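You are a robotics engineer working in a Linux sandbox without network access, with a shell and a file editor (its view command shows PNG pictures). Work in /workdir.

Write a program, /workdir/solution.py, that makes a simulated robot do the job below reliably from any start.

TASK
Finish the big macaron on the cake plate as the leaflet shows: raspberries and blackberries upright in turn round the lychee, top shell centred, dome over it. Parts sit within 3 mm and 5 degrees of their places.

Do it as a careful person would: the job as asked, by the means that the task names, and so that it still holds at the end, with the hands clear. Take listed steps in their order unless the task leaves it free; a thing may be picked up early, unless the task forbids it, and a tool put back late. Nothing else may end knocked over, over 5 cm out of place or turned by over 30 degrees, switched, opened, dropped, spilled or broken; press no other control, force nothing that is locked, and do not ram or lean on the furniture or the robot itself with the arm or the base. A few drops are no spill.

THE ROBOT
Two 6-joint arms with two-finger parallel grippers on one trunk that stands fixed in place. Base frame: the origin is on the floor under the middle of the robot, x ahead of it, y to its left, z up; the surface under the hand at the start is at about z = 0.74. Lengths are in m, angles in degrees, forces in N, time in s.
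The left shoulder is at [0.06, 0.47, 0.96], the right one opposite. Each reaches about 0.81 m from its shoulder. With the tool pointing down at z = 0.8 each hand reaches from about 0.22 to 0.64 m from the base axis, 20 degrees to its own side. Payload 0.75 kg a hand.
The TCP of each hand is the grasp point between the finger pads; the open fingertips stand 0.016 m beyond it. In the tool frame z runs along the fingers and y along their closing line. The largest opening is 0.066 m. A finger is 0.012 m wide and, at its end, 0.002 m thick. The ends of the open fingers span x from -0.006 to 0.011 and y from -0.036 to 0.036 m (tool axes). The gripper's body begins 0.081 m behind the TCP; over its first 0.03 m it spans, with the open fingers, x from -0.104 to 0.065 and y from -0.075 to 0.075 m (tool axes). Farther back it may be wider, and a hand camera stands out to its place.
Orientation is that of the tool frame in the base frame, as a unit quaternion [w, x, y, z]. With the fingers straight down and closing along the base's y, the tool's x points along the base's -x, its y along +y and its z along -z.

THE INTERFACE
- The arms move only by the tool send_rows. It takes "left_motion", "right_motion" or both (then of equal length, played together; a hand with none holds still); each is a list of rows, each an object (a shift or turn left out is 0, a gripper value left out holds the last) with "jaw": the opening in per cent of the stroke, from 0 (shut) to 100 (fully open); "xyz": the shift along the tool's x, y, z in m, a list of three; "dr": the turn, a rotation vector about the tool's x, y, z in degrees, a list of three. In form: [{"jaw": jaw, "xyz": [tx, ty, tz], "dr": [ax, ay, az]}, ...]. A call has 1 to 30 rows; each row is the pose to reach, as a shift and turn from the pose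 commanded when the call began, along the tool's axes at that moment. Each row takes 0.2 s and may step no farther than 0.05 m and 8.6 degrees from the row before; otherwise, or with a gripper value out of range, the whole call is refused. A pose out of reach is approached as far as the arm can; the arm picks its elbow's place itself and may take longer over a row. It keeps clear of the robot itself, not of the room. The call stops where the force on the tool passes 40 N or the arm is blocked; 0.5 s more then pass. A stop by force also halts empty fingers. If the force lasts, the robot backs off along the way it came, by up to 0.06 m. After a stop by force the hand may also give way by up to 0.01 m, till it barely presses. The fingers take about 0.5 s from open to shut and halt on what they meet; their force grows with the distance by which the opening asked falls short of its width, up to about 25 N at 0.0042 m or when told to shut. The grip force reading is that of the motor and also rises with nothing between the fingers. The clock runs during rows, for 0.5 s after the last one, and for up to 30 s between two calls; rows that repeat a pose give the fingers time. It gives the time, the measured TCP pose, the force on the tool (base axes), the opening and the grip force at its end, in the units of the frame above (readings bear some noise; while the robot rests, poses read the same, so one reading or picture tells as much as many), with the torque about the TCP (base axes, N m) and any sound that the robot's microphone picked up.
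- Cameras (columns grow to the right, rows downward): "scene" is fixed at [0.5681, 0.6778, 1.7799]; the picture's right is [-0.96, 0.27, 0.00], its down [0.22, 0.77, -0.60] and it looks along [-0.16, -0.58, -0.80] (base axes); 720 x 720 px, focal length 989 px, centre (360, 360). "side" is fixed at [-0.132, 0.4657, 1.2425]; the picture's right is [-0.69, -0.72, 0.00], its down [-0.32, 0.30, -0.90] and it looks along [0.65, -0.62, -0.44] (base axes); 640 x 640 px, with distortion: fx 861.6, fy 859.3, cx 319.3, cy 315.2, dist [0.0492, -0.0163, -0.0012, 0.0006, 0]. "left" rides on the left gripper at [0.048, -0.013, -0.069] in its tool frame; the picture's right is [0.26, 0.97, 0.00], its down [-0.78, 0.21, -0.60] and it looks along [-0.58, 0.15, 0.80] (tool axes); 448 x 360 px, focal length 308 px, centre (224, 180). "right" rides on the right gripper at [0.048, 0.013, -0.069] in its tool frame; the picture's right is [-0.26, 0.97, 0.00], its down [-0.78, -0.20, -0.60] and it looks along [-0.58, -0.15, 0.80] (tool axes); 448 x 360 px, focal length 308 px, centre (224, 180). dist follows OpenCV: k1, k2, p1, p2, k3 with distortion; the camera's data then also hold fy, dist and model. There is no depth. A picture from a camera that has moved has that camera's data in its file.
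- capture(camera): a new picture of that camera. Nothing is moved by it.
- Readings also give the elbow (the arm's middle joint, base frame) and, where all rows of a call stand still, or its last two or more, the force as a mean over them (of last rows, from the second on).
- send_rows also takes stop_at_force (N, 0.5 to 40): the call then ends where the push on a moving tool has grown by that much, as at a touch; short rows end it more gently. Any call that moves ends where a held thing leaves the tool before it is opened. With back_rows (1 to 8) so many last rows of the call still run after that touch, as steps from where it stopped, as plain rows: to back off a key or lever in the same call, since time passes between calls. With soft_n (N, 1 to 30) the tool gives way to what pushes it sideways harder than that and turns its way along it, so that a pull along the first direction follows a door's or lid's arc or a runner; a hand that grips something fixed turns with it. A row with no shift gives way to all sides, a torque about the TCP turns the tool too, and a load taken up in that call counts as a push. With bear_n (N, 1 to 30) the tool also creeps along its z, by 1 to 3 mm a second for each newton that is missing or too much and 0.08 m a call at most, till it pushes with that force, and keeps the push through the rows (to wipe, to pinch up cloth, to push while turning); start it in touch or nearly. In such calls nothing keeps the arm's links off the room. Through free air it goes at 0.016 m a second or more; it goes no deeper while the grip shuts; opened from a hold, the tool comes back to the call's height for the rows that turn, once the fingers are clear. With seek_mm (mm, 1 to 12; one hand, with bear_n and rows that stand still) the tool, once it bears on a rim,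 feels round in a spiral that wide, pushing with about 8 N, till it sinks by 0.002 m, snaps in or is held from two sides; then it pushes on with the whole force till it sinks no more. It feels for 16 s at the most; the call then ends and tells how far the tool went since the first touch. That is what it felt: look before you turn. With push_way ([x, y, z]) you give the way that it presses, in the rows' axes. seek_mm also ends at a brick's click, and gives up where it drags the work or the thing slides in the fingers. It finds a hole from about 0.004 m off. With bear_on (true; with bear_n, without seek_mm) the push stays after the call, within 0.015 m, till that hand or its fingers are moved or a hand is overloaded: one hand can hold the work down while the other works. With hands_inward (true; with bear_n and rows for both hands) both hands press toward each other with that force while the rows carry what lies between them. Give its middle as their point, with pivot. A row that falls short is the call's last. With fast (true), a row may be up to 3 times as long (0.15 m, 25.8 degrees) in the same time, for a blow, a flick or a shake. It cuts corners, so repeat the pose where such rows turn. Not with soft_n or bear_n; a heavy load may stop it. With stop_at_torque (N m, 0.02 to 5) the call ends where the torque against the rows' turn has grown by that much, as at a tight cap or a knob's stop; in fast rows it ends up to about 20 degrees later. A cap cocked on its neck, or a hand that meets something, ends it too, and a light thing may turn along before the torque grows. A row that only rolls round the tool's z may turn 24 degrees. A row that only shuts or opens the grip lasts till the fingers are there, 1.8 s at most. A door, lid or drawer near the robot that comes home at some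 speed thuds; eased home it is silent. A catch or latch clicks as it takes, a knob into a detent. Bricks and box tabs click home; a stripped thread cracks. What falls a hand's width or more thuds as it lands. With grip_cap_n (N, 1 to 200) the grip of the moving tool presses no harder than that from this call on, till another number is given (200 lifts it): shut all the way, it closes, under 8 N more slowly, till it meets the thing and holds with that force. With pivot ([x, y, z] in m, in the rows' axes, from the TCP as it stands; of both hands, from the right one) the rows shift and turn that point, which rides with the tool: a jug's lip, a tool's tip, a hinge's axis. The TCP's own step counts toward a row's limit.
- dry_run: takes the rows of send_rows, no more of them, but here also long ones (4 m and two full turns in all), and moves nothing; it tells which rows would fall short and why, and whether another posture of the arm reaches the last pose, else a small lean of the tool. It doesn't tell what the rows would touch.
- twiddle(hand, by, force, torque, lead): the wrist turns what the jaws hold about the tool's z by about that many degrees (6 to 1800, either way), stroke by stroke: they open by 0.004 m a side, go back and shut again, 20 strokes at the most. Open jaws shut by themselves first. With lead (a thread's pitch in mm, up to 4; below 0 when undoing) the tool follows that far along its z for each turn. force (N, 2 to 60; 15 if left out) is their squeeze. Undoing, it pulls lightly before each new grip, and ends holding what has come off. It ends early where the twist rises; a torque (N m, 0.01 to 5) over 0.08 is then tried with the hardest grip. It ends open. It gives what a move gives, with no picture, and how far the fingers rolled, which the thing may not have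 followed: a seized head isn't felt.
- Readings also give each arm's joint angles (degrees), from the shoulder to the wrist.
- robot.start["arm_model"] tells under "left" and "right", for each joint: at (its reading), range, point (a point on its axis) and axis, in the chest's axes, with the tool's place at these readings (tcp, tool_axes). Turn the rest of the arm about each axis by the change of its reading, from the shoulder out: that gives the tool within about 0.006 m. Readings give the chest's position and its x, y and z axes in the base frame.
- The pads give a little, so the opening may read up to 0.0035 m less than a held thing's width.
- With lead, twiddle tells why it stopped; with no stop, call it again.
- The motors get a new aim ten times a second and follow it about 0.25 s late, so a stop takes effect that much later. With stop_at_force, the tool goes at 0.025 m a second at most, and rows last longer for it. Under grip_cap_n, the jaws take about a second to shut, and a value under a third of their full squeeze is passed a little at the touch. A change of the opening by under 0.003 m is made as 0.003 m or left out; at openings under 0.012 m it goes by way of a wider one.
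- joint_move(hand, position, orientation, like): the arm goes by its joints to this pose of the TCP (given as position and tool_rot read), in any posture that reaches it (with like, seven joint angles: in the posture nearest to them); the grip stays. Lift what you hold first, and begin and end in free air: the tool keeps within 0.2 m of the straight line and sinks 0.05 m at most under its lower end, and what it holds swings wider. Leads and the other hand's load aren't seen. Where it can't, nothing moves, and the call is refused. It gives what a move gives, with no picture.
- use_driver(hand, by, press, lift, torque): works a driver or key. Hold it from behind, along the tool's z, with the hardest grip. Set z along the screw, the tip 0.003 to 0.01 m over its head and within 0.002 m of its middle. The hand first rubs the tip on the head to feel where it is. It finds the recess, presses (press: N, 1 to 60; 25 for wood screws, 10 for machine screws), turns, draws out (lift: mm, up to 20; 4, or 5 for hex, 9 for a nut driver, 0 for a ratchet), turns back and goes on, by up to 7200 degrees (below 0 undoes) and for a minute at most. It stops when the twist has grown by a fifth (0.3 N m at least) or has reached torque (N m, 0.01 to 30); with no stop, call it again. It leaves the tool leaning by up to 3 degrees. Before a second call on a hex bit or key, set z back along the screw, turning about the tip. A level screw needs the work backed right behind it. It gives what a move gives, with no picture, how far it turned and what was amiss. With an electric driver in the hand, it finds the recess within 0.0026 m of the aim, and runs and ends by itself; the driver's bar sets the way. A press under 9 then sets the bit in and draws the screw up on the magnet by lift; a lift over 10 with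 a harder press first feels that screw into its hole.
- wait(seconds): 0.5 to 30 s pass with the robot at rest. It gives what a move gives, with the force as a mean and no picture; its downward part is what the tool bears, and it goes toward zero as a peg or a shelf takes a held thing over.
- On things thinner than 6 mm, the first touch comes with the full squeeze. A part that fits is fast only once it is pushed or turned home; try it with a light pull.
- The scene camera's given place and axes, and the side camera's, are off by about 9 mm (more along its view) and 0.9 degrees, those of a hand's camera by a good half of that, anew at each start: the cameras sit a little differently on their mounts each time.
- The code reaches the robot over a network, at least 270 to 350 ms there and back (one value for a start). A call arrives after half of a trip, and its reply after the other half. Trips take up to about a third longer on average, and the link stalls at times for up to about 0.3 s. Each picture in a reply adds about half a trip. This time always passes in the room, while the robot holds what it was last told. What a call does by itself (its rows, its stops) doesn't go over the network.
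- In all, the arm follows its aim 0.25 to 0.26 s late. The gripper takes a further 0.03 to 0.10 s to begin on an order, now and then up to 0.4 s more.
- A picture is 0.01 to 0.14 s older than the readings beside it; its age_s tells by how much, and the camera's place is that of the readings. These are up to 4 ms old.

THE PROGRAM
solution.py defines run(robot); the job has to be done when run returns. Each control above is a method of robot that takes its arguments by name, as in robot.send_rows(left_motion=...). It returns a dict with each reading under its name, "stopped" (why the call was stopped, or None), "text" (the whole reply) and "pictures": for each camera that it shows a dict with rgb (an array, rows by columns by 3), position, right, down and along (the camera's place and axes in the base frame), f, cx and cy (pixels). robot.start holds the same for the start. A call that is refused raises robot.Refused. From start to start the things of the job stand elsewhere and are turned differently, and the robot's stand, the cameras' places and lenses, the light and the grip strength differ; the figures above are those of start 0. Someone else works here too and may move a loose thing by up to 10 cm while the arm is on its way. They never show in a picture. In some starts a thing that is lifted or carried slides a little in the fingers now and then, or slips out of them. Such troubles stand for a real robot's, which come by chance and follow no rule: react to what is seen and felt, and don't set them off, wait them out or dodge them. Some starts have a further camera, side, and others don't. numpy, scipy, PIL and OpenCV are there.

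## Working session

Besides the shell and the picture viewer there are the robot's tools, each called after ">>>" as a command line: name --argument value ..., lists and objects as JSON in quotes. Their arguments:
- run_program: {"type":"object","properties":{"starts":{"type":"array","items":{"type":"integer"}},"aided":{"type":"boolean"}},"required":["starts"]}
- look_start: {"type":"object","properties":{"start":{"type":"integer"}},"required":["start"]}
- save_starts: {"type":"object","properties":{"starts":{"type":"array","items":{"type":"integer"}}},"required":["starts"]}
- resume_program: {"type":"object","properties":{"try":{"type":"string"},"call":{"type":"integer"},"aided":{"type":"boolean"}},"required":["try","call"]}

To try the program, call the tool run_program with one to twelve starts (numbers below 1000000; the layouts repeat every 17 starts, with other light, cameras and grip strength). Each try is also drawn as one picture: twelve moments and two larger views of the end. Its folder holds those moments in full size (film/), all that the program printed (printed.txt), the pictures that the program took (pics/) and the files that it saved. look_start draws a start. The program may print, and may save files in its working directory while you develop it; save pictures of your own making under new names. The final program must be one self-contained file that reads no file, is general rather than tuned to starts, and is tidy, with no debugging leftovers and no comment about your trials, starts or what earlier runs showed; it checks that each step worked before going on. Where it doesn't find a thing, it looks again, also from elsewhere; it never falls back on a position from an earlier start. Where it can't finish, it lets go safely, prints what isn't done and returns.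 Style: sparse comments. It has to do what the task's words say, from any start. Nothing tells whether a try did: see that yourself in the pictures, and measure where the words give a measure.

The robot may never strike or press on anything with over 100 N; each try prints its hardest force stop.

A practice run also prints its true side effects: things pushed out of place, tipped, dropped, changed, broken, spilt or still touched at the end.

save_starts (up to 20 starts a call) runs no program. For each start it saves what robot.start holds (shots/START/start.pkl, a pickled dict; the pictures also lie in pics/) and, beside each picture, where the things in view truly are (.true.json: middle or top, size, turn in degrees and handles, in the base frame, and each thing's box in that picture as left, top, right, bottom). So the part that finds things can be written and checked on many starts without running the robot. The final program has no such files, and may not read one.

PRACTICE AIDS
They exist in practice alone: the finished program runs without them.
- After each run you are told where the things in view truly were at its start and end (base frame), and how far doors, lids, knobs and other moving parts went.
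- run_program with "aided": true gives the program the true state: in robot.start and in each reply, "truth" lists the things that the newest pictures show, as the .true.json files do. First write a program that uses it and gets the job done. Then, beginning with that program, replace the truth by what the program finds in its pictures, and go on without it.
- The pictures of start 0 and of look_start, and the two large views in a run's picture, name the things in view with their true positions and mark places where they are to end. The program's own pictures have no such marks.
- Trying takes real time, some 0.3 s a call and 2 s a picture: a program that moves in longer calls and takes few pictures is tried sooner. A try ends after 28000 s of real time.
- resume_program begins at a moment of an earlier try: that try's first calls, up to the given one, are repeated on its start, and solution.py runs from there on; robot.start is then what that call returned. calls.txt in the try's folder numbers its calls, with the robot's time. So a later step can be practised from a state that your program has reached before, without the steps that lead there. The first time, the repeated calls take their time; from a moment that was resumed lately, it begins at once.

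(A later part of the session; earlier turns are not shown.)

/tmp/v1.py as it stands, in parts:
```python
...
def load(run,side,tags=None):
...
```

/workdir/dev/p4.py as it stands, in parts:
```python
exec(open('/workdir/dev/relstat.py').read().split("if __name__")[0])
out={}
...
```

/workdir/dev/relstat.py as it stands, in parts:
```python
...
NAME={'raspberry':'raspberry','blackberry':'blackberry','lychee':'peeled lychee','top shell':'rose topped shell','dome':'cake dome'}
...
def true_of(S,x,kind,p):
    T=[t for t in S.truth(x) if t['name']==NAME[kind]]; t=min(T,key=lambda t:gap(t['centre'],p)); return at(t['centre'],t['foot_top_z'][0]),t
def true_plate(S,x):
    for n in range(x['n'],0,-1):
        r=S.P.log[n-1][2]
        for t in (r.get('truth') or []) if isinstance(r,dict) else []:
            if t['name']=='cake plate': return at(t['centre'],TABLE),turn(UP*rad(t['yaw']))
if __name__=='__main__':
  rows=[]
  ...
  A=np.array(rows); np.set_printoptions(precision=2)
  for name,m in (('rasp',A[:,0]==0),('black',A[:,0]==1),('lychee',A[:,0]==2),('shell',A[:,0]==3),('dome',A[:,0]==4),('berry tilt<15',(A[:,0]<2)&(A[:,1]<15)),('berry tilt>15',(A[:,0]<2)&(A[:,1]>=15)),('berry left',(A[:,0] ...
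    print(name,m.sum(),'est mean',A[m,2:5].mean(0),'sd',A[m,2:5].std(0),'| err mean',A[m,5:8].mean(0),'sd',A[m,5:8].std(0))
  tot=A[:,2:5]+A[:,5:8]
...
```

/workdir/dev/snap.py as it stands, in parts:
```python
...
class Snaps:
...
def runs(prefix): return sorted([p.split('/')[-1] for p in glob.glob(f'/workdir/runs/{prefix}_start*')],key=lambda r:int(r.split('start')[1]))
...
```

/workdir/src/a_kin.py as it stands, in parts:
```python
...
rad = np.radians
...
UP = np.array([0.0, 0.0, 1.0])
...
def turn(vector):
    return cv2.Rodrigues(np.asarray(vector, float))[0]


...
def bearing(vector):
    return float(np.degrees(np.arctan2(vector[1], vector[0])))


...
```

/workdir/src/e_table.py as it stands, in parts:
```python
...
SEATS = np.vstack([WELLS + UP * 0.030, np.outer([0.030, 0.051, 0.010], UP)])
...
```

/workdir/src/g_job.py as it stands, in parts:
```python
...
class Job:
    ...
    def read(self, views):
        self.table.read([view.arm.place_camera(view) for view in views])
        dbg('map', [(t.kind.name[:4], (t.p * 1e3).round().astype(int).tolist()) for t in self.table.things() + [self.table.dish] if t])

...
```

>>> run_program --starts '[18,19,21,22,23,24,25,26,27,28,29,30]' --aided true

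```text
start 18: the program ran to its end; ended at 647 s after 289 calls; force stops 0; side effects: none; picture: runs/015_start18/film.png
truly, at the start (base frame, m): cake plate middle [0.452, -0.041, 0.757], turned -90.0 degrees; raspberry middle [0.401, 0.207, 0.754], turned -89.0 degrees; blackberry middle [0.454, 0.106, 0.754], turned -39.0 degrees; raspberry middle [0.402, 0.156, 0.754], turned 11.0 degrees; blackberry middle [0.503, 0.209, 0.754], turned 61.0 degrees; raspberry middle [0.403, 0.105, 0.754], turned 111.0 degrees; blackberry middle [0.504, 0.158, 0.754], turned 161.0 degrees; raspberry middle [0.452, 0.208, 0.754], turned -149.0 degrees; blackberry middle [0.505, 0.107, 0.754], turned -99.0 degrees; peeled lychee middle [0.453, 0.157, 0.753], turned -89.0 degrees; rose topped shell middle [0.287, -0.062, 0.757], turned -119.0 degrees; cake dome middle [0.534, -0.301, 0.798], turned 50.0 degrees; shell saucer middle [0.32, -0.245, 0.742], turned -90.0 degrees; fruit dish middle [0.453, 0.157, 0.745], turned -89.0 degrees
truly, at the end (base frame, m): cake plate middle [0.452, -0.041, 0.757], turned -90.0 degrees; raspberry middle [0.475, -0.064, 0.78], turned -62.0 degrees; blackberry middle [0.484, -0.041, 0.78], turned -53.0 degrees; raspberry middle [0.431, -0.064, 0.78], turned 16.0 degrees; blackberry middle [0.452, -0.074, 0.78], turned 94.0 degrees; raspberry middle [0.431, -0.018, 0.78], turned 105.0 degrees; blackberry middle [0.453, -0.01, 0.78], turned -179.0 degrees; raspberry middle [0.476, -0.019, 0.78], turned -153.0 degrees; blackberry middle [0.42, -0.041, 0.78], turned -133.0 degrees; peeled lychee middle [0.452, -0.042, 0.779], turned -103.0 degrees; rose topped shell middle [0.452, -0.041, 0.807], turned -132.0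 degrees; cake dome middle [0.453, -0.041, 0.808], turned 78.0 degrees; green macaron box middle [0.325, -0.605, 0.762], turned -2.0 degrees; address label middle [0.505, -0.65, 0.815], turned -90.0 degrees; shell saucer middle [0.32, -0.245, 0.742], turned -90.0 degrees; pink macaron box middle [0.325, -0.688, 0.762], turned 1.0 degrees
The macaron is finished and under its dome.

calls 289 pics 107 time 646.5

start 19: the program ran to its end; ended at 838 s after 371 calls; force stops 0; side effects: none; picture: runs/015_start19/film.png
truly, at the start (base frame, m): cake plate middle [0.406, -0.114, 0.757], turned 44.0 degrees; raspberry middle [0.429, 0.171, 0.754], turned -93.0 degrees; blackberry middle [0.475, 0.066, 0.754], turned -43.0 degrees; raspberry middle [0.427, 0.12, 0.754], turned 7.0 degrees; blackberry middle [0.531, 0.165, 0.754], turned 57.0 degrees; raspberry middle [0.424, 0.069, 0.754], turned 107.0 degrees; blackberry middle [0.529, 0.114, 0.754], turned 157.0 degrees; raspberry middle [0.48, 0.168, 0.754], turned -153.0 degrees; blackberry middle [0.526, 0.063, 0.754], turned -103.0 degrees; peeled lychee middle [0.478, 0.117, 0.753], turned -93.0 degrees; rose topped shell middle [0.437, -0.397, 0.759], turned 104.0 degrees; cake dome middle [0.691, -0.362, 0.798], turned -52.0 degrees; fruit dish middle [0.478, 0.117, 0.745], turned -93.0 degrees; shell saucer middle [0.461, -0.324, 0.742], turned -103.0 degrees; leaflet middle [0.776, -0.013, 0.873], turned -80.0 degrees
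truly, at the end (base frame, m): cake plate middle [0.404, -0.113, 0.757], turned 43.0 degrees; raspberry middle [0.379, -0.134, 0.78], turned -75.0 degrees; blackberry middle [0.405, -0.082, 0.78], turned -78.0 degrees; raspberry middle [0.382, -0.089, 0.78], turned -13.0 degrees; blackberry middle [0.401, -0.145, 0.78], turned 0.0 degrees; raspberry middle [0.428, -0.091, 0.78], turned 95.0 degrees; blackberry middle [0.438, -0.113, 0.78], turned 150.0 degrees; raspberry middle [0.426, -0.136, 0.78], turned 134.0 degrees; blackberry middle [0.371, -0.111, 0.78], turned -142.0 degrees; peeled lychee middle [0.404, -0.112, 0.779], turned -83.0 degrees; rose topped shell middle [0.404, -0.112, 0.807], turned 139.0 degrees; cake dome middle [0.403, -0.113, 0.808], turned -16.0 degrees; shell saucer middle [0.461, -0.324, 0.742], turned -103.0 degrees; green macaron box middle [0.375, -0.655, 0.762], turned -2.0 degrees; pink macaron box middle [0.375, -0.738, 0.762], turned 1.0 degrees; address label middle [0.555, -0.7, 0.815], turned -90.0 degrees
The macaron is finished and under its dome.
[88 218s] TROUBLE the raspberry isn't where it was
calls 371 pics 134 time 838.3

start 21: the program ran to its end; ended at 615 s after 278 calls; force stops 0; side effects: none; picture: runs/015_start21/film.png
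truly, at the start (base frame, m): cake plate middle [0.373, 0.001, 0.757], turned -82.0 degrees; raspberry middle [0.312, 0.261, 0.754], turned -86.0 degrees; blackberry middle [0.371, 0.164, 0.754], turned -36.0 degrees; raspberry middle [0.316, 0.211, 0.754], turned 14.0 degrees; blackberry middle [0.414, 0.269, 0.754], turned 64.0 degrees; raspberry middle [0.32, 0.16, 0.754], turned 114.0 degrees; blackberry middle [0.418, 0.218, 0.754], turned 164.0 degrees; raspberry middle [0.363, 0.265, 0.754], turned -146.0 degrees; blackberry middle [0.422, 0.168, 0.754], turned -96.0 degrees; peeled lychee middle [0.367, 0.214, 0.753], turned -86.0 degrees; rose topped shell middle [0.31, -0.206, 0.76], turned 0.0 degrees; cake dome middle [0.492, -0.268, 0.798], turned -146.0 degrees; shell saucer middle [0.323, -0.25, 0.742], turned -95.0 degrees; fruit dish middle [0.367, 0.214, 0.745], turned -86.0 degrees; leaflet middle [0.727, -0.136, 0.873], turned -91.0 degrees
truly, at the end (base frame, m): cake plate middle [0.373, 0.001, 0.757], turned -82.0 degrees; raspberry middle [0.399, -0.019, 0.78], turned -101.0 degrees; blackberry middle [0.368, 0.032, 0.78], turned -3.0 degrees; raspberry middle [0.353, -0.024, 0.78], turned 0.0 degrees; blackberry middle [0.377, -0.029, 0.78], turned 85.0 degrees; raspberry middle [0.347, 0.021, 0.78], turned 107.0 degrees; blackberry middle [0.405, 0.005, 0.78], turned 133.0 degrees; raspberry middle [0.392, 0.026, 0.78], turned -165.0 degrees; blackberry middle [0.341, -0.003, 0.78], turned -122.0 degrees; peeled lychee middle [0.373, 0.001, 0.779], turned -126.0 degrees; rose topped shell middle [0.371, 0.0, 0.807], turned 10.0 degrees; cake dome middle [0.373, 0.001, 0.808], turned -114.0 degrees; green macaron box middle [0.325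, -0.555, 0.762], turned -2.0 degrees; address label middle [0.505, -0.6, 0.815], turned -90.0 degrees; pink macaron box middle [0.325, -0.638, 0.762], turned 1.0 degrees; shell saucer middle [0.323, -0.25, 0.742], turned -95.0 degrees
The macaron is finished and under its dome.

calls 278 pics 105 time 614.5

start 22: the program ran to its end; ended at 872 s after 406 calls; force stops 0; side effects: none; picture: runs/015_start22/film.png
truly, at the start (base frame, m): cake plate middle [0.352, -0.167, 0.757], turned 155.0 degrees; raspberry middle [0.425, 0.128, 0.754], turned -94.0 degrees; blackberry middle [0.469, 0.022, 0.754], turned -44.0 degrees; raspberry middle [0.421, 0.077, 0.754], turned 6.0 degrees; blackberry middle [0.526, 0.121, 0.754], turned 56.0 degrees; raspberry middle [0.418, 0.026, 0.754], turned 106.0 degrees; blackberry middle [0.523, 0.07, 0.754], turned 156.0 degrees; raspberry middle [0.476, 0.124, 0.754], turned -154.0 degrees; blackberry middle [0.52, 0.019, 0.754], turned -104.0 degrees; peeled lychee middle [0.472, 0.073, 0.753], turned -94.0 degrees; rose topped shell middle [0.341, -0.407, 0.76], turned -100.0 degrees; cake dome middle [0.498, -0.374, 0.798], turned -82.0 degrees; fruit dish middle [0.472, 0.073, 0.745], turned -94.0 degrees; shell saucer middle [0.314, -0.384, 0.742], turned -82.0 degrees; leaflet middle [0.696, -0.252, 0.873], turned -87.0 degrees
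truly, at the end (base frame, m): cake plate middle [0.352, -0.167, 0.757], turned 155.0 degrees; raspberry middle [0.338, -0.196, 0.78], turned -111.0 degrees; blackberry middle [0.341, -0.136, 0.78], turned -62.0 degrees; raspberry middle [0.381, -0.181, 0.78], turned -38.0 degrees; blackberry middle [0.382, -0.158, 0.78], turned 85.0 degrees; raspberry middle [0.366, -0.139, 0.78], turned 100.0 degrees; blackberry middle [0.322, -0.177, 0.78], turned 147.0 degrees; raspberry middle [0.323, -0.153, 0.78], turned -164.0 degrees; blackberry middle [0.361, -0.198, 0.78], turned -144.0 degrees; peeled lychee middle [0.352, -0.167, 0.779], turned -95.0 degrees; rose topped shell middle [0.351, -0.167, 0.807], turned -65.0 degrees; cake dome middle [0.352, -0.167, 0.808], turned -48.0 degrees; shell saucer middle [0.314, -0.384, 0.742], turned -82.0 degrees; green macaron box middle [0.325, -0.705, 0.762], turned -2.0 degrees; address label middle [0.505, -0.75, 0.815], turned -90.0 degrees; pink macaron box middle [0.325, -0.788, 0.762], turned 1.0 degrees
The macaron is finished and under its dome.
[300 648s] TROUBLE the lychee isn't where it was
calls 406 pics 148 time 871.5

start 23: the program ran to its end; ended at 1575 s after 592 calls; force stops 0; side effects: none; picture: runs/015_start23/film.png
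truly, at the start (base frame, m): cake plate middle [0.554, -0.094, 0.757], turned 127.0 degrees; raspberry middle [0.468, 0.219, 0.754], turned -94.0 degrees; blackberry middle [0.512, 0.114, 0.754], turned -44.0 degrees; raspberry middle [0.465, 0.168, 0.754], turned 6.0 degrees; blackberry middle [0.57, 0.212, 0.754], turned 56.0 degrees; raspberry middle [0.461, 0.117, 0.754], turned 106.0 degrees; blackberry middle [0.566, 0.161, 0.754], turned 156.0 degrees; raspberry middle [0.519, 0.215, 0.754], turned -154.0 degrees; blackberry middle [0.563, 0.11, 0.754], turned -104.0 degrees; peeled lychee middle [0.515, 0.164, 0.753], turned -94.0 degrees; rose topped shell middle [0.332, -0.272, 0.76], turned 152.0 degrees; cake dome middle [0.587, -0.368, 0.798], turned 69.0 degrees; shell saucer middle [0.339, -0.204, 0.742], turned -86.0 degrees; fruit dish middle [0.515, 0.164, 0.745], turned -94.0 degrees
truly, at the end (base frame, m): cake plate middle [0.554, -0.094, 0.757], turned 127.0 degrees; raspberry middle [0.572, -0.118, 0.78], turned -103.0 degrees; blackberry middle [0.558, -0.063, 0.78], turned -83.0 degrees; raspberry middle [0.528, -0.113, 0.78], turned -45.0 degrees; blackberry middle [0.585, -0.099, 0.78], turned 37.0 degrees; raspberry middle [0.579, -0.074, 0.78], turned 110.0 degrees; blackberry middle [0.548, -0.125, 0.78], turned 81.0 degrees; raspberry middle [0.535, -0.068, 0.78], turned 146.0 degrees; blackberry middle [0.522, -0.089, 0.78], turned -117.0 degrees; peeled lychee middle [0.342, 0.019, 0.749], turned -118.0 degrees; rose topped shell middle [0.332, -0.272, 0.76], turned 152.0 degrees; cake dome middle [0.587, -0.368, 0.798], turned 69.0 degrees; green macaron box middle [0.375, -0.605, 0.762], turned -2.0 degrees; pink macaron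 box middle [0.375, -0.688, 0.762], turned 1.0 degrees; address label middle [0.555, -0.65, 0.815], turned -90.0 degrees; shell saucer middle [0.339, -0.204, 0.742], turned -86.0 degrees
Not done: lychee, top shell, dome (no lychee can be brought to the plate).
[368 892s] TROUBLE the lychee isn't where it was put|[440 1108s] TROUBLE no lychee can be brought to the plate|[514 1334s] TROUBLE no lychee can be brought to the plate|[588 1559s] TROUBLE no lychee can be brought to the plate
calls 592 pics 216 time 1574.8

start 24: the program ran to its end; ended at 681 s after 328 calls; force stops 0; side effects: none; picture: runs/015_start24/film.png
truly, at the start (base frame, m): cake plate middle [0.417, -0.141, 0.757], turned -103.0 degrees; raspberry middle [0.386, 0.112, 0.754], turned -87.0 degrees; blackberry middle [0.443, 0.013, 0.754], turned -37.0 degrees; raspberry middle [0.389, 0.062, 0.754], turned 13.0 degrees; blackberry middle [0.488, 0.118, 0.754], turned 63.0 degrees; raspberry middle [0.392, 0.011, 0.754], turned 113.0 degrees; blackberry middle [0.491, 0.067, 0.754], turned 163.0 degrees; raspberry middle [0.437, 0.115, 0.754], turned -147.0 degrees; blackberry middle [0.493, 0.016, 0.754], turned -97.0 degrees; peeled lychee middle [0.44, 0.064, 0.753], turned -87.0 degrees; rose topped shell middle [0.293, -0.35, 0.76], turned -78.0 degrees; cake dome middle [0.478, -0.36, 0.798], turned 101.0 degrees; fruit dish middle [0.44, 0.064, 0.745], turned -87.0 degrees; shell saucer middle [0.312, -0.352, 0.742], turned -104.0 degrees; leaflet middle [0.71, -0.118, 0.873], turned -87.0 degrees
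truly, at the end (base frame, m): cake plate middle [0.417, -0.141, 0.757], turned -103.0 degrees; raspberry middle [0.4, -0.115, 0.78], turned -131.0 degrees; blackberry middle [0.447, -0.15, 0.78], turned -37.0 degrees; raspberry middle [0.445, -0.123, 0.78], turned -3.0 degrees; blackberry middle [0.41, -0.172, 0.78], turned -3.0 degrees; raspberry middle [0.435, -0.168, 0.78], turned 97.0 degrees; blackberry middle [0.424, -0.11, 0.78], turned 120.0 degrees; raspberry middle [0.39, -0.157, 0.78], turned -175.0 degrees; blackberry middle [0.387, -0.134, 0.78], turned -70.0 degrees; peeled lychee middle [0.417, -0.141, 0.779], turned -111.0 degrees; rose topped shell middle [0.416, -0.142, 0.807], turned -63.0 degrees; cake dome middle [0.417, -0.141, 0.808], turned 128.0 degrees; shell saucer middle [0.312, -0.352, 0.742], turned -104.0 degrees; green macaron box middle [0.325, -0.705, 0.762], turned -2.0 degrees; address label middle [0.505, -0.75, 0.815], turned -90.0 degrees; pink macaron box middle [0.325, -0.788, 0.762], turned 1.0 degrees
The macaron is finished and under its dome.

calls 328 pics 121 time 680.5

start 25: the program ran to its end; ended at 749 s after 332 calls; force stops 0; side effects: none; picture: runs/015_start25/film.png
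truly, at the start (base frame, m): cake plate middle [0.469, -0.158, 0.757], turned 90.0 degrees; raspberry middle [0.431, 0.098, 0.754], turned -99.0 degrees; blackberry middle [0.466, -0.011, 0.754], turned -49.0 degrees; raspberry middle [0.423, 0.047, 0.754], turned 1.0 degrees; blackberry middle [0.532, 0.083, 0.754], turned 51.0 degrees; raspberry middle [0.416, -0.003, 0.754], turned 101.0 degrees; blackberry middle [0.524, 0.032, 0.754], turned 151.0 degrees; raspberry middle [0.481, 0.09, 0.754], turned -159.0 degrees; blackberry middle [0.517, -0.018, 0.754], turned -109.0 degrees; peeled lychee middle [0.474, 0.04, 0.753], turned -99.0 degrees; rose topped shell middle [0.286, -0.337, 0.76], turned -114.0 degrees; cake dome middle [0.5, -0.355, 0.798], turned -102.0 degrees; fruit dish middle [0.474, 0.04, 0.745], turned -99.0 degrees; shell saucer middle [0.308, -0.346, 0.742], turned -87.0 degrees
truly, at the end (base frame, m): cake plate middle [0.469, -0.158, 0.757], turned 90.0 degrees; raspberry middle [0.491, -0.137, 0.78], turned -142.0 degrees; blackberry middle [0.469, -0.19, 0.78], turned -83.0 degrees; raspberry middle [0.492, -0.181, 0.78], turned -19.0 degrees; blackberry middle [0.525, 0.085, 0.754], turned 51.0 degrees; raspberry middle [0.446, -0.136, 0.78], turned 89.0 degrees; blackberry middle [0.501, -0.159, 0.78], turned 175.0 degrees; raspberry middle [0.445, -0.181, 0.78], turned 174.0 degrees; blackberry middle [0.469, -0.127, 0.78], turned -138.0 degrees; peeled lychee middle [0.474, 0.04, 0.753], turned -99.0 degrees; rose topped shell middle [0.286, -0.337, 0.76], turned -114.0 degrees; cake dome middle [0.5, -0.355, 0.798], turned -102.0 degrees; shell saucer middle [0.308, -0.346, 0.742], turned -87.0 degrees; green macaron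 box middle [0.325, -0.705, 0.762], turned -2.0 degrees; address label middle [0.505, -0.75, 0.815], turned -90.0 degrees; pink macaron box middle [0.325, -0.788, 0.762], turned 1.0 degrees
While clearing the hands: the resting place is taken.
Not done: blackberry, lychee, top shell, dome (the resting place is taken).
[137 317s] TROUBLE the resting place is taken|[279 622s] TROUBLE the resting place is taken|[324 728s] TROUBLE the resting place is taken
calls 332 pics 123 time 748.8

start 26: the program ran to its end; ended at 616 s after 278 calls; force stops 0; side effects: none; picture: runs/015_start26/film.png
truly, at the start (base frame, m): cake plate middle [0.372, -0.016, 0.757], turned -4.0 degrees; raspberry middle [0.379, 0.24, 0.754], turned -99.0 degrees; blackberry middle [0.413, 0.131, 0.754], turned -49.0 degrees; raspberry middle [0.371, 0.19, 0.754], turned 1.0 degrees; blackberry middle [0.48, 0.223, 0.754], turned 51.0 degrees; raspberry middle [0.363, 0.139, 0.754], turned 101.0 degrees; blackberry middle [0.472, 0.173, 0.754], turned 151.0 degrees; raspberry middle [0.429, 0.232, 0.754], turned -159.0 degrees; blackberry middle [0.463, 0.123, 0.754], turned -109.0 degrees; peeled lychee middle [0.421, 0.181, 0.753], turned -99.0 degrees; rose topped shell middle [0.351, -0.26, 0.759], turned 96.0 degrees; cake dome middle [0.494, -0.317, 0.798], turned 11.0 degrees; shell saucer middle [0.315, -0.177, 0.742], turned -84.0 degrees; fruit dish middle [0.421, 0.181, 0.745], turned -99.0 degrees; leaflet middle [0.729, -0.137, 0.873], turned -81.0 degrees
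truly, at the end (base frame, m): cake plate middle [0.372, -0.016, 0.757], turned -4.0 degrees; raspberry middle [0.351, 0.007, 0.78], turned -122.0 degrees; blackberry middle [0.373, 0.016, 0.78], turned -25.0 degrees; raspberry middle [0.396, 0.004, 0.78], turned -11.0 degrees; blackberry middle [0.34, -0.013, 0.78], turned 2.0 degrees; raspberry middle [0.394, -0.04, 0.78], turned 91.0 degrees; blackberry middle [0.403, -0.019, 0.78], turned 114.0 degrees; raspberry middle [0.348, -0.037, 0.78], turned 173.0 degrees; blackberry middle [0.369, -0.048, 0.78], turned -92.0 degrees; peeled lychee middle [0.372, -0.016, 0.779], turned -106.0 degrees; rose topped shell middle [0.37, -0.016, 0.807], turned 116.0 degrees; cake dome middle [0.372, -0.015, 0.808], turned 47.0 degrees; green macaron box middle [0.325, -0.555, 0.762], turned -2.0 degrees; address label middle [0.505, -0.6, 0.815], turned -90.0 degrees; pink macaron box middle [0.325, -0.638, 0.762], turned 1.0 degrees; label feeder middle [0.531, -0.6, 0.777], turned -90.0 degrees
The macaron is finished and under its dome.

calls 278 pics 106 time 615.5

start 27: the program ran to its end; ended at 728 s after 343 calls; force stops 0; side effects: none; picture: runs/015_start27/film.png
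truly, at the start (base frame, m): cake plate middle [0.412, -0.122, 0.757], turned 10.0 degrees; raspberry middle [0.336, 0.154, 0.754], turned -93.0 degrees; blackberry middle [0.382, 0.05, 0.754], turned -43.0 degrees; raspberry middle [0.334, 0.103, 0.754], turned 7.0 degrees; blackberry middle [0.438, 0.149, 0.754], turned 57.0 degrees; raspberry middle [0.331, 0.052, 0.754], turned 107.0 degrees; blackberry middle [0.436, 0.098, 0.754], turned 157.0 degrees; raspberry middle [0.387, 0.152, 0.754], turned -153.0 degrees; blackberry middle [0.433, 0.047, 0.754], turned -103.0 degrees; peeled lychee middle [0.385, 0.101, 0.753], turned -93.0 degrees; rose topped shell middle [0.347, -0.348, 0.76], turned 71.0 degrees; cake dome middle [0.541, -0.34, 0.798], turned 98.0 degrees; fruit dish middle [0.385, 0.101, 0.745], turned -93.0 degrees; shell saucer middle [0.37, -0.308, 0.742], turned -115.0 degrees
truly, at the end (base frame, m): cake plate middle [0.412, -0.122, 0.757], turned 9.0 degrees; raspberry middle [0.393, -0.149, 0.78], turned -120.0 degrees; blackberry middle [0.416, -0.153, 0.78], turned -72.0 degrees; raspberry middle [0.429, -0.097, 0.78], turned -12.0 degrees; blackberry middle [0.443, -0.118, 0.78], turned 63.0 degrees; raspberry middle [0.385, -0.103, 0.78], turned 93.0 degrees; blackberry middle [0.38, -0.127, 0.78], turned 158.0 degrees; raspberry middle [0.439, -0.14, 0.78], turned 176.0 degrees; blackberry middle [0.406, -0.09, 0.78], turned -134.0 degrees; peeled lychee middle [0.412, -0.122, 0.779], turned -96.0 degrees; rose topped shell middle [0.41, -0.122, 0.807], turned 94.0 degrees; cake dome middle [0.411, -0.121, 0.808], turned 128.0 degrees; shell saucer middle [0.37, -0.308, 0.742], turned -115.0 degrees; green macaron box middle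 [0.375, -0.655, 0.762], turned -2.0 degrees; pink macaron box middle [0.375, -0.738, 0.762], turned 1.0 degrees; address label middle [0.555, -0.7, 0.815], turned -90.0 degrees
The macaron is finished and under its dome.

calls 343 pics 126 time 727.7

start 28: the program ran to its end; ended at 868 s after 384 calls; force stops 0; side effects: none; picture: runs/015_start28/film.png
truly, at the start (base frame, m): cake plate middle [0.418, -0.11, 0.757], turned -112.0 degrees; raspberry middle [0.378, 0.172, 0.754], turned -95.0 degrees; blackberry middle [0.42, 0.066, 0.754], turned -45.0 degrees; raspberry middle [0.373, 0.121, 0.754], turned 5.0 degrees; blackberry middle [0.48, 0.163, 0.754], turned 55.0 degrees; raspberry middle [0.369, 0.07, 0.754], turned 105.0 degrees; blackberry middle [0.475, 0.112, 0.754], turned 155.0 degrees; raspberry middle [0.429, 0.167, 0.754], turned -155.0 degrees; blackberry middle [0.47, 0.061, 0.754], turned -105.0 degrees; peeled lychee middle [0.424, 0.116, 0.753], turned -95.0 degrees; rose topped shell middle [0.374, -0.419, 0.759], turned 131.0 degrees; cake dome middle [0.568, -0.314, 0.798], turned -74.0 degrees; fruit dish middle [0.424, 0.116, 0.745], turned -95.0 degrees; shell saucer middle [0.355, -0.338, 0.742], turned -73.0 degrees
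truly, at the end (base frame, m): cake plate middle [0.418, -0.11, 0.757], turned -112.0 degrees; raspberry middle [0.431, -0.14, 0.78], turned -123.0 degrees; blackberry middle [0.448, -0.121, 0.78], turned -57.0 degrees; raspberry middle [0.405, -0.079, 0.78], turned -14.0 degrees; blackberry middle [0.405, -0.14, 0.78], turned -26.0 degrees; raspberry middle [0.388, -0.123, 0.78], turned 91.0 degrees; blackberry middle [0.429, -0.079, 0.78], turned 149.0 degrees; raspberry middle [0.448, -0.097, 0.78], turned 123.0 degrees; blackberry middle [0.388, -0.096, 0.78], turned -78.0 degrees; peeled lychee middle [0.418, -0.108, 0.779], turned -89.0 degrees; rose topped shell middle [0.418, -0.11, 0.807], turned 167.0 degrees; cake dome middle [0.419, -0.11, 0.808], turned -46.0 degrees; shell saucer middle [0.355, -0.338, 0.742], turned -73.0 degrees; green macaron box middle [0.375, -0.655, 0.762], turned -2.0 degrees; pink macaron box middle [0.375, -0.738, 0.762], turned 1.0 degrees; address label middle [0.555, -0.7, 0.815], turned -90.0 degrees
The macaron is finished and under its dome.
[89 225s] TROUBLE the raspberry isn't where it was
calls 384 pics 143 time 867.5

start 29: the program ran to its end; ended at 779 s after 330 calls; force stops 0; side effects: none; picture: runs/015_start29/film.png
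truly, at the start (base frame, m): cake plate middle [0.49, -0.023, 0.757], turned 89.0 degrees; raspberry middle [0.474, 0.262, 0.754], turned -85.0 degrees; blackberry middle [0.535, 0.165, 0.754], turned -35.0 degrees; raspberry middle [0.479, 0.211, 0.754], turned 15.0 degrees; blackberry middle [0.576, 0.271, 0.754], turned 65.0 degrees; raspberry middle [0.484, 0.16, 0.754], turned 115.0 degrees; blackberry middle [0.581, 0.22, 0.754], turned 165.0 degrees; raspberry middle [0.525, 0.266, 0.754], turned -145.0 degrees; blackberry middle [0.585, 0.169, 0.754], turned -95.0 degrees; peeled lychee middle [0.53, 0.216, 0.753], turned -85.0 degrees; rose topped shell middle [0.653, -0.058, 0.757], turned -178.0 degrees; cake dome middle [0.574, -0.253, 0.798], turned -7.0 degrees; shell saucer middle [0.42, -0.195, 0.742], turned -90.0 degrees; fruit dish middle [0.53, 0.216, 0.745], turned -85.0 degrees
truly, at the end (base frame, m): cake plate middle [0.49, -0.023, 0.757], turned 89.0 degrees; raspberry middle [0.513, -0.046, 0.78], turned -69.0 degrees; blackberry middle [0.489, 0.009, 0.78], turned -19.0 degrees; raspberry middle [0.467, -0.045, 0.78], turned 25.0 degrees; blackberry middle [0.489, -0.054, 0.78], turned 83.0 degrees; raspberry middle [0.467, 0.0, 0.78], turned 101.0 degrees; blackberry middle [0.458, -0.022, 0.78], turned 112.0 degrees; raspberry middle [0.515, 0.0, 0.78], turned -167.0 degrees; blackberry middle [0.522, -0.022, 0.78], turned -131.0 degrees; peeled lychee middle [0.49, -0.022, 0.779], turned -87.0 degrees; rose topped shell middle [0.49, -0.023, 0.807], turned 175.0 degrees; cake dome middle [0.489, -0.023, 0.808], turned 16.0 degrees; green macaron box middle [0.425, -0.555, 0.762], turned -2.0 degrees; pink macaron box middle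 [0.425, -0.638, 0.762], turned 1.0 degrees; address label middle [0.605, -0.6, 0.815], turned -90.0 degrees; shell saucer middle [0.42, -0.195, 0.742], turned -90.0 degrees
The macaron is finished and under its dome.
[286 679s] TROUBLE unseated 9
calls 330 pics 116 time 779.1

start 30: the program ran to its end; ended at 688 s after 304 calls; force stops 0; side effects: none; picture: runs/015_start30/film.png
truly, at the start (base frame, m): cake plate middle [0.45, -0.06, 0.757], turned -90.0 degrees; raspberry middle [0.444, 0.177, 0.754], turned -86.0 degrees; blackberry middle [0.501, 0.078, 0.754], turned -36.0 degrees; raspberry middle [0.447, 0.126, 0.754], turned 14.0 degrees; blackberry middle [0.546, 0.183, 0.754], turned 64.0 degrees; raspberry middle [0.45, 0.075, 0.754], turned 114.0 degrees; blackberry middle [0.549, 0.132, 0.754], turned 164.0 degrees; raspberry middle [0.495, 0.18, 0.754], turned -146.0 degrees; blackberry middle [0.552, 0.082, 0.754], turned -96.0 degrees; peeled lychee middle [0.498, 0.129, 0.753], turned -86.0 degrees; rose topped shell middle [0.405, -0.254, 0.76], turned -107.0 degrees; cake dome middle [0.638, -0.278, 0.798], turned -157.0 degrees; fruit dish middle [0.498, 0.129, 0.745], turned -86.0 degrees; shell saucer middle [0.376, -0.248, 0.742], turned -93.0 degrees
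truly, at the end (base frame, m): cake plate middle [0.451, -0.059, 0.757], turned -90.0 degrees; raspberry middle [0.473, -0.082, 0.78], turned -67.0 degrees; blackberry middle [0.419, -0.059, 0.78], turned -74.0 degrees; raspberry middle [0.427, -0.081, 0.78], turned 28.0 degrees; blackberry middle [0.45, -0.028, 0.78], turned 78.0 degrees; raspberry middle [0.428, -0.037, 0.78], turned 105.0 degrees; blackberry middle [0.451, -0.091, 0.78], turned 112.0 degrees; raspberry middle [0.473, -0.036, 0.78], turned -146.0 degrees; blackberry middle [0.482, -0.058, 0.78], turned -115.0 degrees; peeled lychee middle [0.45, -0.059, 0.779], turned -89.0 degrees; rose topped shell middle [0.449, -0.06, 0.807], turned -92.0 degrees; cake dome middle [0.451, -0.059, 0.808], turned -129.0 degrees; green macaron box middle [0.425, -0.605, 0.762], turned -2.0 degrees; shell saucer middle [0.376, -0.248, 0.742], turned -93.0 degrees; pink macaron box middle [0.425, -0.688, 0.762], turned 1.0 degrees; address label middle [0.605, -0.65, 0.815], turned -90.0 degrees
The macaron is finished and under its dome.

calls 304 pics 114 time 687.4
```

```bash
cd /workdir; grep -n -A200 "plan.*lychee" runs/015_start23/dbg.txt | grep -v -E "sits|pattern|outline (r|b)|TRUTH|  plate|leaflet" | cut -c1-220 | head -32; echo; grep -B3 "TROUBLE the resting" runs/015_start25/dbg.txt | cut -c1-200;  grep "plan" runs/015_start25/dbg.txt | cut -c1-200
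```

```text
278:[342 834s] plan 8.58 left lychee [0.512  0.1651 0.744 ] 0 pick [  0.296 -33.99    0.      0.018] put [  0.284 -58.103   0.      0.005] seat None [0.34 0.02 0.74]
279-[346 855s]  outline lychee [-0.5056  0.5435 -0.5181] -1.448 1 0.8542 0.9965
280-[348 858s]  outline lychee [ 0.3286  0.2383 -0.5677] -1.166 1 0.7708 0.988
281-[356 873s]  outline lychee [ 1.2954  0.1105 -0.6792] -1.369 0.7708 0.7838 0.972
282-[356 873s]  closed 0.0258 [-0.7642  0.2064  0.3757] 0
283-[359 879s]  in hand [0. 0. 0.] 0.7708 0.02703 0.0258
284-[361 882s]  in hand [ 0.  0. -3.] 0.7917 0.05263 0.0258
285-[365 888s]  down [-0.4018 -0.4246  0.7606] 1.5 
286-[368 892s]  outline lychee None 9.816 1 0.25 None
287-[368 892s] TROUBLE the lychee isn't where it was put
289-[385 927s] map [('top ', [329, -271, 742]), ('dome', [579, -371, 740]), ('rasp', [576, -75, 770]), ('rasp', [532, -69, 770]), ('rasp', [524, -113, 770]), ('rasp', [569, -119, 770]), ('blac', [582, -99, 770]), ('blac'
291-[388 937s] map [('top ', [329, -271, 742]), ('dome', [579, -371, 740]), ('rasp', [576, -75, 770]), ('rasp', [532, -69, 770]), ('rasp', [524, -113, 770]), ('rasp', [569, -119, 770]), ('blac', [582, -99, 770]), ('blac'
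317-[392 954s]  scan [-1.25 -3.    0.  ] 0.6719 0.14680749
318-[392 954s]  outline lychee None 0 1 0 None
319-[392 954s]  scan [-1.5  3.   0. ] 1 0.2812289
320-[392 954s]  scan [0.  3.5 0. ] 0.5 -0.011129122
321-[392 954s]  scan [1.25 3.25 0.  ] 0.5781 0.07498236
324-[409 995s] map [('top ', [327, -272, 743]), ('dome', [579, -371, 740]), ('rasp', [576, -74, 770]), ('rasp', [532, -69, 770]), ('rasp', [524, -113, 770]), ('rasp', [569, -119, 770]), ('blac', [582, -99, 770]), ('blac'
326-[412 1009s] map [('top ', [327, -272, 743]), ('dome', [579, -371, 740]), ('rasp', [576, -74, 770]), ('rasp', [532, -69, 770]), ('rasp', [524, -113, 770]), ('rasp', [569, -119, 770]), ('blac', [582, -99, 770]), ('blac
352-[416 1028s]  scan [-3.    0.25  0.  ] 1 0.20173784
353-[416 1028s]  scan [-2.75  2.    0.  ] 0.75 0.0058246544
354-[416 1028s]  scan [ 2.25 -1.75  0.  ] 0.4531 0.073019505
355-[416 1028s]  scan [ 0.75 -1.25  0.  ] 1 0.030198343
356-[416 1028s]  scan [ 1.5 -1.5  0. ] 0.7188 -0.008338695
359-[433 1069s] map [('top ', [327, -272, 743]), ('dome', [579, -371, 740]), ('lych', [823, 148, 740]), ('rasp', [576, -77, 770]), ('rasp', [532, -71, 770]), ('rasp', [525, -115, 770]), ('rasp', [569, -121, 770]), ('blac
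361-[436 1085s] map [('top ', [327, -272, 743]), ('dome', [579, -371, 740]), ('lych', [823, 148, 740]), ('rasp', [576, -77, 770]), ('rasp', [532, -71, 770]), ('rasp', [525, -115, 770]), ('rasp', [569, -121, 770]), ('blac
388-[440 1108s] TROUBLE no lychee can be brought to the plate
390-[459 1152s] map [('top ', [329, -271, 742]), ('dome', [579, -370, 740]), ('rasp', [576, -74, 770]), ('rasp', [532, -68, 770]), ('rasp', [525, -113, 770]), ('rasp', [569, -119, 770]), ('blac', [582, -99, 770]), ('blac
392-[462 1162s] map [('top ', [329, -271, 742]), ('dome', [579, -370, 740]), ('rasp', [576, -74, 770]), ('rasp', [532, -68, 770]), ('rasp', [525, -113, 770]), ('rasp', [569, -119, 770]), ('blac', [582, -99, 770]), ('blac
418-[466 1179s]  scan [-0.5  -0.25  0.  ] 1 0.21124627
419-[466 1179s]  scan [ 2.25 -2.5   0.  ] 0.4844 0.10640839
420-[466 1179s]  scan [2.75 0.   0.  ] 0.7344 0.02117899

[134 311s]  pattern raspberry [0.222  1.1451 0.7787] 0.00715 0.9382 0.5852883 0.9909
[134 311s]  closed 0.018 [-0.2256 -0.3757  0.2962] 0.00715
[137 317s]  in hand [ 0.1011  0.0037 -0.1366] 0.7917 0.9474 0.018
[137 317s] TROUBLE the resting place is taken
--
[276 615s]  pattern blackberry [-0.2566 -0.0007  0.8647] 0.009719 0.9559 0.5823901 1
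[276 615s]  closed 0.018 [-1.7351  0.6427  0.6071] 0.009719
[279 622s]  in hand [ 0.0167 -0.0747 -0.2348] 0.75 0.9444 0.018
[279 622s] TROUBLE the resting place is taken
--
[321 722s]  pattern blackberry [-0.1353  0.4273  1.2878] 0.01314 0.9678 0.5651098 1
[321 722s]  closed 0.0185 [-1.1652  0.4484  0.9083] 0.01314
[324 728s]  in hand [-0.002   0.002  -0.0676] 0.8333 0.9 0.0185
[324 728s] TROUBLE the resting place is taken
[69 181s] plan 1.485 right raspberry [0.4176 0.0023 0.744 ] 0 pick [ 0.854 52.864  6.     0.018] put [ 0.506 41.049  6.     0.007] seat 3 [ 0.4506 -0.1297  0.77  ]
[88 216s] plan 2.554 right raspberry [0.4247 0.0572 0.744 ] 0 pick [ 1.044 55.32  17.     0.018] put [ 0.51  34.092 17.     0.007] seat 7 [ 0.4968 -0.1742  0.77  ]
[107 251s] plan 5.219 right raspberry [0.4316 0.1077 0.744 ] 0 pick [ 1.095 57.245 30.     0.018] put [ 1.011 13.989 30.     0.007] seat 1 [ 0.4967 -0.1289  0.77  ]
[123 284s] plan 4.191 left raspberry [0.482  0.1008 0.744 ] 0 pick [  0.608 -41.191   6.      0.018] put [  0.958 -52.803   6.      0.007] seat None [0.4155 0.0017 0.744 ]
[169 393s] plan 4.195 left raspberry [0.4826 0.1006 0.744 ] 0 pick [  0.608 -41.164   6.      0.018] put [  0.963 -52.812   6.      0.007] seat None [0.4155 0.0015 0.744 ]
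[189 434s] plan 1.226 right raspberry [0.4162 0.0008 0.7444] 0 pick [ 0.596 52.883  6.     0.018] put [ 0.506 36.993  6.     0.007] seat 5 [ 0.4511 -0.1753  0.77  ]
[208 476s] plan 2.134 right blackberry [ 0.4691 -0.0013  0.744 ] 0 pick [ 1.022 48.877 12.     0.018] put [ 0.614 16.624 12.     0.007] seat 6 [ 0.4739 -0.1841  0.77  ]
[228 513s] plan 3.167 right blackberry [ 0.5198 -0.0081  0.744 ] 0 pick [ 1.439 45.124 17.     0.018] put [ 0.728 16.218 17.     0.007] seat 2 [ 0.4738 -0.12    0.77  ]
[246 547s] plan 5.772 right blackberry [0.5267 0.0424 0.744 ] 0 pick [ 1.309 47.667 30.     0.018] put [ 1.349 71.489 30.     0.007] seat 0 [ 0.5064 -0.1516  0.77  ]
[266 589s] plan 4.341 left blackberry [0.5334 0.093  0.744 ] 0 pick [  0.72  -38.536  12.      0.018] put [  0.622 -52.812  12.      0.007] seat None [0.4155 0.0015 0.744 ]
[312 698s] plan 4.335 left blackberry [0.5324 0.0925 0.744 ] 0 pick [  0.716 -38.637  12.      0.018] put [  0.621 -52.777  12.      0.007] seat None [0.4156 0.002  0.744 ]
```

```bash
cd /workdir && cat > dev/push.py <<'E'
exec(open('/workdir/dev/snap.py').read())
for pre in sys.argv[1:]:
  for run in runs(pre):
    d=pickle.load(open(f'/workdir/runs/{run}/log.pkl','rb')); last={}; tags={x['n']:x for x in d['snaps']}
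    for n,(name,kw,r) in enumerate(d['log'],1):
        if not isinstance(r,dict): continue
        for t in r.get('truth') or []:
            if t['name'] in('cake plate','fruit dish','shell saucer','leaflet'):
                s=(t['centre'][:2],t['yaw'])
                if t['name'] in last and last[t['name']][1]!=s:
                    nx=min((m for m in tags if m>=n),default=None); x=tags.get(nx)
                    print(run,last[t['name']][0],n,t['name'],last[t['name']][1],s,name,[('jaw' in v[0],len(v)) for k,v in kw.items() if 'motion' in k],x and (x['tag'],x['load'] and x['load'][0]))
                last[t['name']]=(n,s)
E
python3 dev/push.py 014 015
cat > dev/rel.py <<'E'
exec(open('/workdir/dev/relstat.py').read().split("if __name__")[0])
rows=[]
for pre in sys.argv[1:]:
  for run in runs(pre):
    S=Snaps(run)
    for x in S.P.d['rels']:
        if x['seat'] is None: continue
        p,R=x['tool']; est=x['est']; tr,t=true_of(S,x,x['kind'],est); tp,tR=true_plate(S,x)
        zk={'top shell':[9],'dome':[10]}.get(x['kind'],range(9))
        e_est=est-x['target']; e_tr=min((tr-tp-tR@SEATS[k] for k in zk),key=norm)
        yaw=bearing(-R[:,0]); Y=turn(UP*rad(yaw)); tilt=np.degrees(np.arccos(-R[2,2]))
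        y=min((s for s in S.snaps if s['n']>x['n']),key=lambda s:s['n']); tr2,t2=true_of(S,y,x['kind'],tr); tp2,tR2=true_plate(S,y)
        e2=min((tr2-tp2-tR2@SEATS[k] for k in zk),key=norm)
        rows.append([list(NAME).index(x['kind']),tilt,*(Y.T@e_est*1e3),*(Y.T@(e_tr-e_est)*1e3),t['tilt'],int(run.split('start')[1]),x['n'],x['side']=='left',np.degrees(x['motors'][2]),*(Y.T@(e2-e_tr)*1e3)[:2],t2['tilt']])
A=np.array(rows); np.set_printoptions(precision=2)
for name,m in (('rasp',A[:,0]==0),('black',A[:,0]==1),('lychee',A[:,0]==2),('shell',A[:,0]==3),('dome',A[:,0]==4),('berry tilt<15',(A[:,0]<2)&(A[:,1]<15)),('berry tilt>15',(A[:,0]<2)&(A[:,1]>=15))):
    print(name,m.sum(),'est mean',A[m,2:5].mean(0),'sd',A[m,2:5].std(0),'| err mean',A[m,5:8].mean(0),'sd',A[m,5:8].std(0),'| after',A[m,13:15].mean(0),A[m,13:15].std(0))
tot=A[:,2:5]+A[:,5:8]
for r,t in zip(A,tot):
    if np.hypot(*t[:2])>2.2 or t[2]>5 or t[2]<.5 or r[8]>7 or r[15]>1: print(r[[9,10,0,1,12,8,15]].round(),'est',r[2:5],'err',r[5:8],'after',r[13:15])
E
python3 dev/rel.py 014 015
```

```text
014_start0 346 347 cake plate ([0.491, -0.088], -110.0) ([0.492, -0.088], -110.0) send_rows [(True, 2)] ('grasp', None)
015_start19 146 147 cake plate ([0.406, -0.114], 44.0) ([0.404, -0.113], 43.0) send_rows [(False, 10)] ('serve', None)
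015_start27 236 237 cake plate ([0.412, -0.122], 10.0) ([0.412, -0.122], 9.0) send_rows [(True, 2)] ('serve', None)
015_start28 258 259 cake plate ([0.418, -0.11], -112.0) ([0.418, -0.109], -112.0) send_rows [(False, 5)] ('RELEASE', 'blackberry')
015_start28 377 378 cake plate ([0.418, -0.109], -112.0) ([0.418, -0.11], -112.0) send_rows [(False, 4)] ('RELEASE', 'dome')
015_start30 257 258 cake plate ([0.45, -0.06], -90.0) ([0.451, -0.059], -90.0) send_rows [(True, 2)] ('look_from', None)
rasp 56 est mean [-0.03 -0.    2.08] sd [0.41 0.4  0.95] | err mean [ 0.27  0.06 -0.3 ] sd [0.64 0.42 0.72] | after [-0.11 -0.04] [0.42 0.44]
black 56 est mean [-0.02  0.02  2.25] sd [0.45 0.38 0.99] | err mean [-0.6   0.02  0.16] sd [0.95 0.54 0.83] | after [0.18 0.06] [0.66 0.54]
lychee 12 est mean [-0.07  0.16  2.35] sd [0.33 0.27 0.86] | err mean [-0.44 -0.24 -0.19] sd [0.56 0.43 0.75] | after [0.49 0.05] [0.73 0.55]
shell 13 est mean [-0.16 -0.05  2.75] sd [0.38 0.29 0.7 ] | err mean [-0.87  0.88 -1.52] sd [0.8  0.64 1.36] | after [ 0.02 -0.2 ] [0.46 0.36]
dome 12 est mean [ 0.   -0.06  1.67] sd [0.2  0.43 0.69] | err mean [ 0.12  0.17 -0.67] sd [0.6  0.68 0.52] | after [-0.05  0.06] [0.44 0.46]
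berry tilt<15 49 est mean [-0.03  0.02  2.15] sd [0.48 0.36 1.07] | err mean [-0.19 -0.03  0.16] sd [0.89 0.47 0.68] | after [0.02 0.02] [0.61 0.4 ]
berry tilt>15 63 est mean [-0.02 -0.    2.18] sd [0.38 0.41 0.89] | err mean [-0.14  0.09 -0.24] sd [0.94 0.48 0.86] | after [0.05 0.01] [0.55 0.56]
[  3. 110.   0.   6.  52.   0.   0.] est [ 0.15 -0.04  0.62] err [ 0.23 -0.81 -0.62] after [-0.93  0.36]
[  3. 302.   3.   2. 104.   2.   0.] est [ 0.37 -0.02  2.21] err [-2.18  1.34 -1.21] after [0. 0.]
[  3. 324.   4.   0. 101.   1.   0.] est [-0.05 -0.4   2.05] err [ 0.05  0.4  -2.05] after [0. 0.]
[ 18. 138.   0.  26.  41.   1.   0.] est [-0.33 -0.03  0.16] err [ 0.8   0.1  -0.16] after [0. 0.]
[ 19. 145.   0.  30.  42.   0.   0.] est [-0.45  0.12  2.43] err [ 0.24  0.05 -2.43] after [ 0.07 -0.73]
[ 19. 193.   0.  17.  99.   0.   0.] est [-0.07  0.06  1.  ] err [ 0.47  0.17 -1.  ] after [0. 0.]
[ 19. 321.   2.  26.  40.   0.   0.] est [0.03 0.38 2.19] err [-0.84  0.21 -2.19] after [0. 0.]
[ 19. 340.   3.   6.  76.   3.   0.] est [-0.47 -0.46  2.7 ] err [ 0.5   1.88 -2.7 ] after [ 0.69 -0.72]
[ 19. 366.   4.  17.  95.   0.   0.] est [-0.37  0.16  0.51] err [ 0.37 -0.16 -0.51] after [-0.7   0.72]
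[ 21. 214.   1.   6.  44.   1.   0.] est [0.08 0.74 3.78] err [-0.65 -0.08  1.22] after [-0.15  0.99]
[ 21. 254.   3.   6.  59.   3.   0.] est [-0.39 -0.06  2.31] err [-1.55  1.17 -1.31] after [0. 0.]
[ 22. 123.   0.  26.  42.   0.   0.] est [0.32 0.19 1.44] err [ 0.2  -0.35 -1.44] after [0. 0.]
[ 22. 208.   1.  22. 122.   0.   0.] est [ 0.17 -0.42  1.24] err [-3.1   0.88  0.76] after [ 0.88 -1.11]
[ 22. 271.   1.  12. 104.   1.   0.] est [-0.53  0.3   1.64] err [-2.43 -0.06  0.36] after [ 1.   -0.04]
[ 23. 338.   1.   6.  46.   0.   0.] est [0.18 0.36 3.56] err [-0.71 -0.33  1.44] after [0.9  0.44]
[ 24. 323.   4.   0.  78.   0.   0.] est [0.05 0.53 1.01] err [-0.05 -0.53 -1.01] after [0. 0.]
[ 25. 225.   1.  12.  92.   0.   0.] est [0.77 0.31 1.72] err [-3.92 -0.38  1.28] after [3.16 0.12]
[ 26. 115.   0.   6.  55.   1.   0.] est [-0.12 -0.56  1.22] err [ 0.18  0.73 -1.22] after [0. 0.]
[ 26. 252.   3.   7.  58.   4.   0.] est [0.18 0.32 2.38] err [-1.88  2.15 -4.38] after [ 0.56 -0.83]
[ 27. 171.   0.   6.  84.   1.   0.] est [0.72 0.22 4.14] err [0.75 0.33 0.86] after [-0.66 -0.75]
[ 27. 236.   1.  26.  39.   1.   0.] est [0.66 0.35 1.25] err [-1.04  0.35 -1.25] after [ 0.56 -0.07]
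[ 27. 278.   1.   6.  77.   0.   0.] est [0.16 0.04 3.83] err [-0.23  0.62  1.17] after [-1.   -0.09]
[ 28. 242.   1.  26. 103.   1.   0.] est [ 0.32 -0.07  5.17] err [-0.19 -0.64 -0.17] after [1.77 1.36]
[ 28. 260.   1.  22.  40.   0.   0.] est [0.01 0.62 1.52] err [-2.38 -0.84  1.48] after [ 1.4  -0.17]
[29. 87.  0. 17. 56.  0.  0.] est [-0.56 -0.47  1.11] err [ 0.78  0.63 -1.11] after [0. 0.]
[ 29. 276.   3.  42.  77.   3.   0.] est [-0.47  0.25  2.26] err [-0.49  0.01 -3.26] after [-0.96  0.26]
[ 30. 280.   3.   6.  60.   2.   0.] est [-0.29 -0.15  3.29] err [-1.81  0.9  -2.29] after [0. 0.]
```

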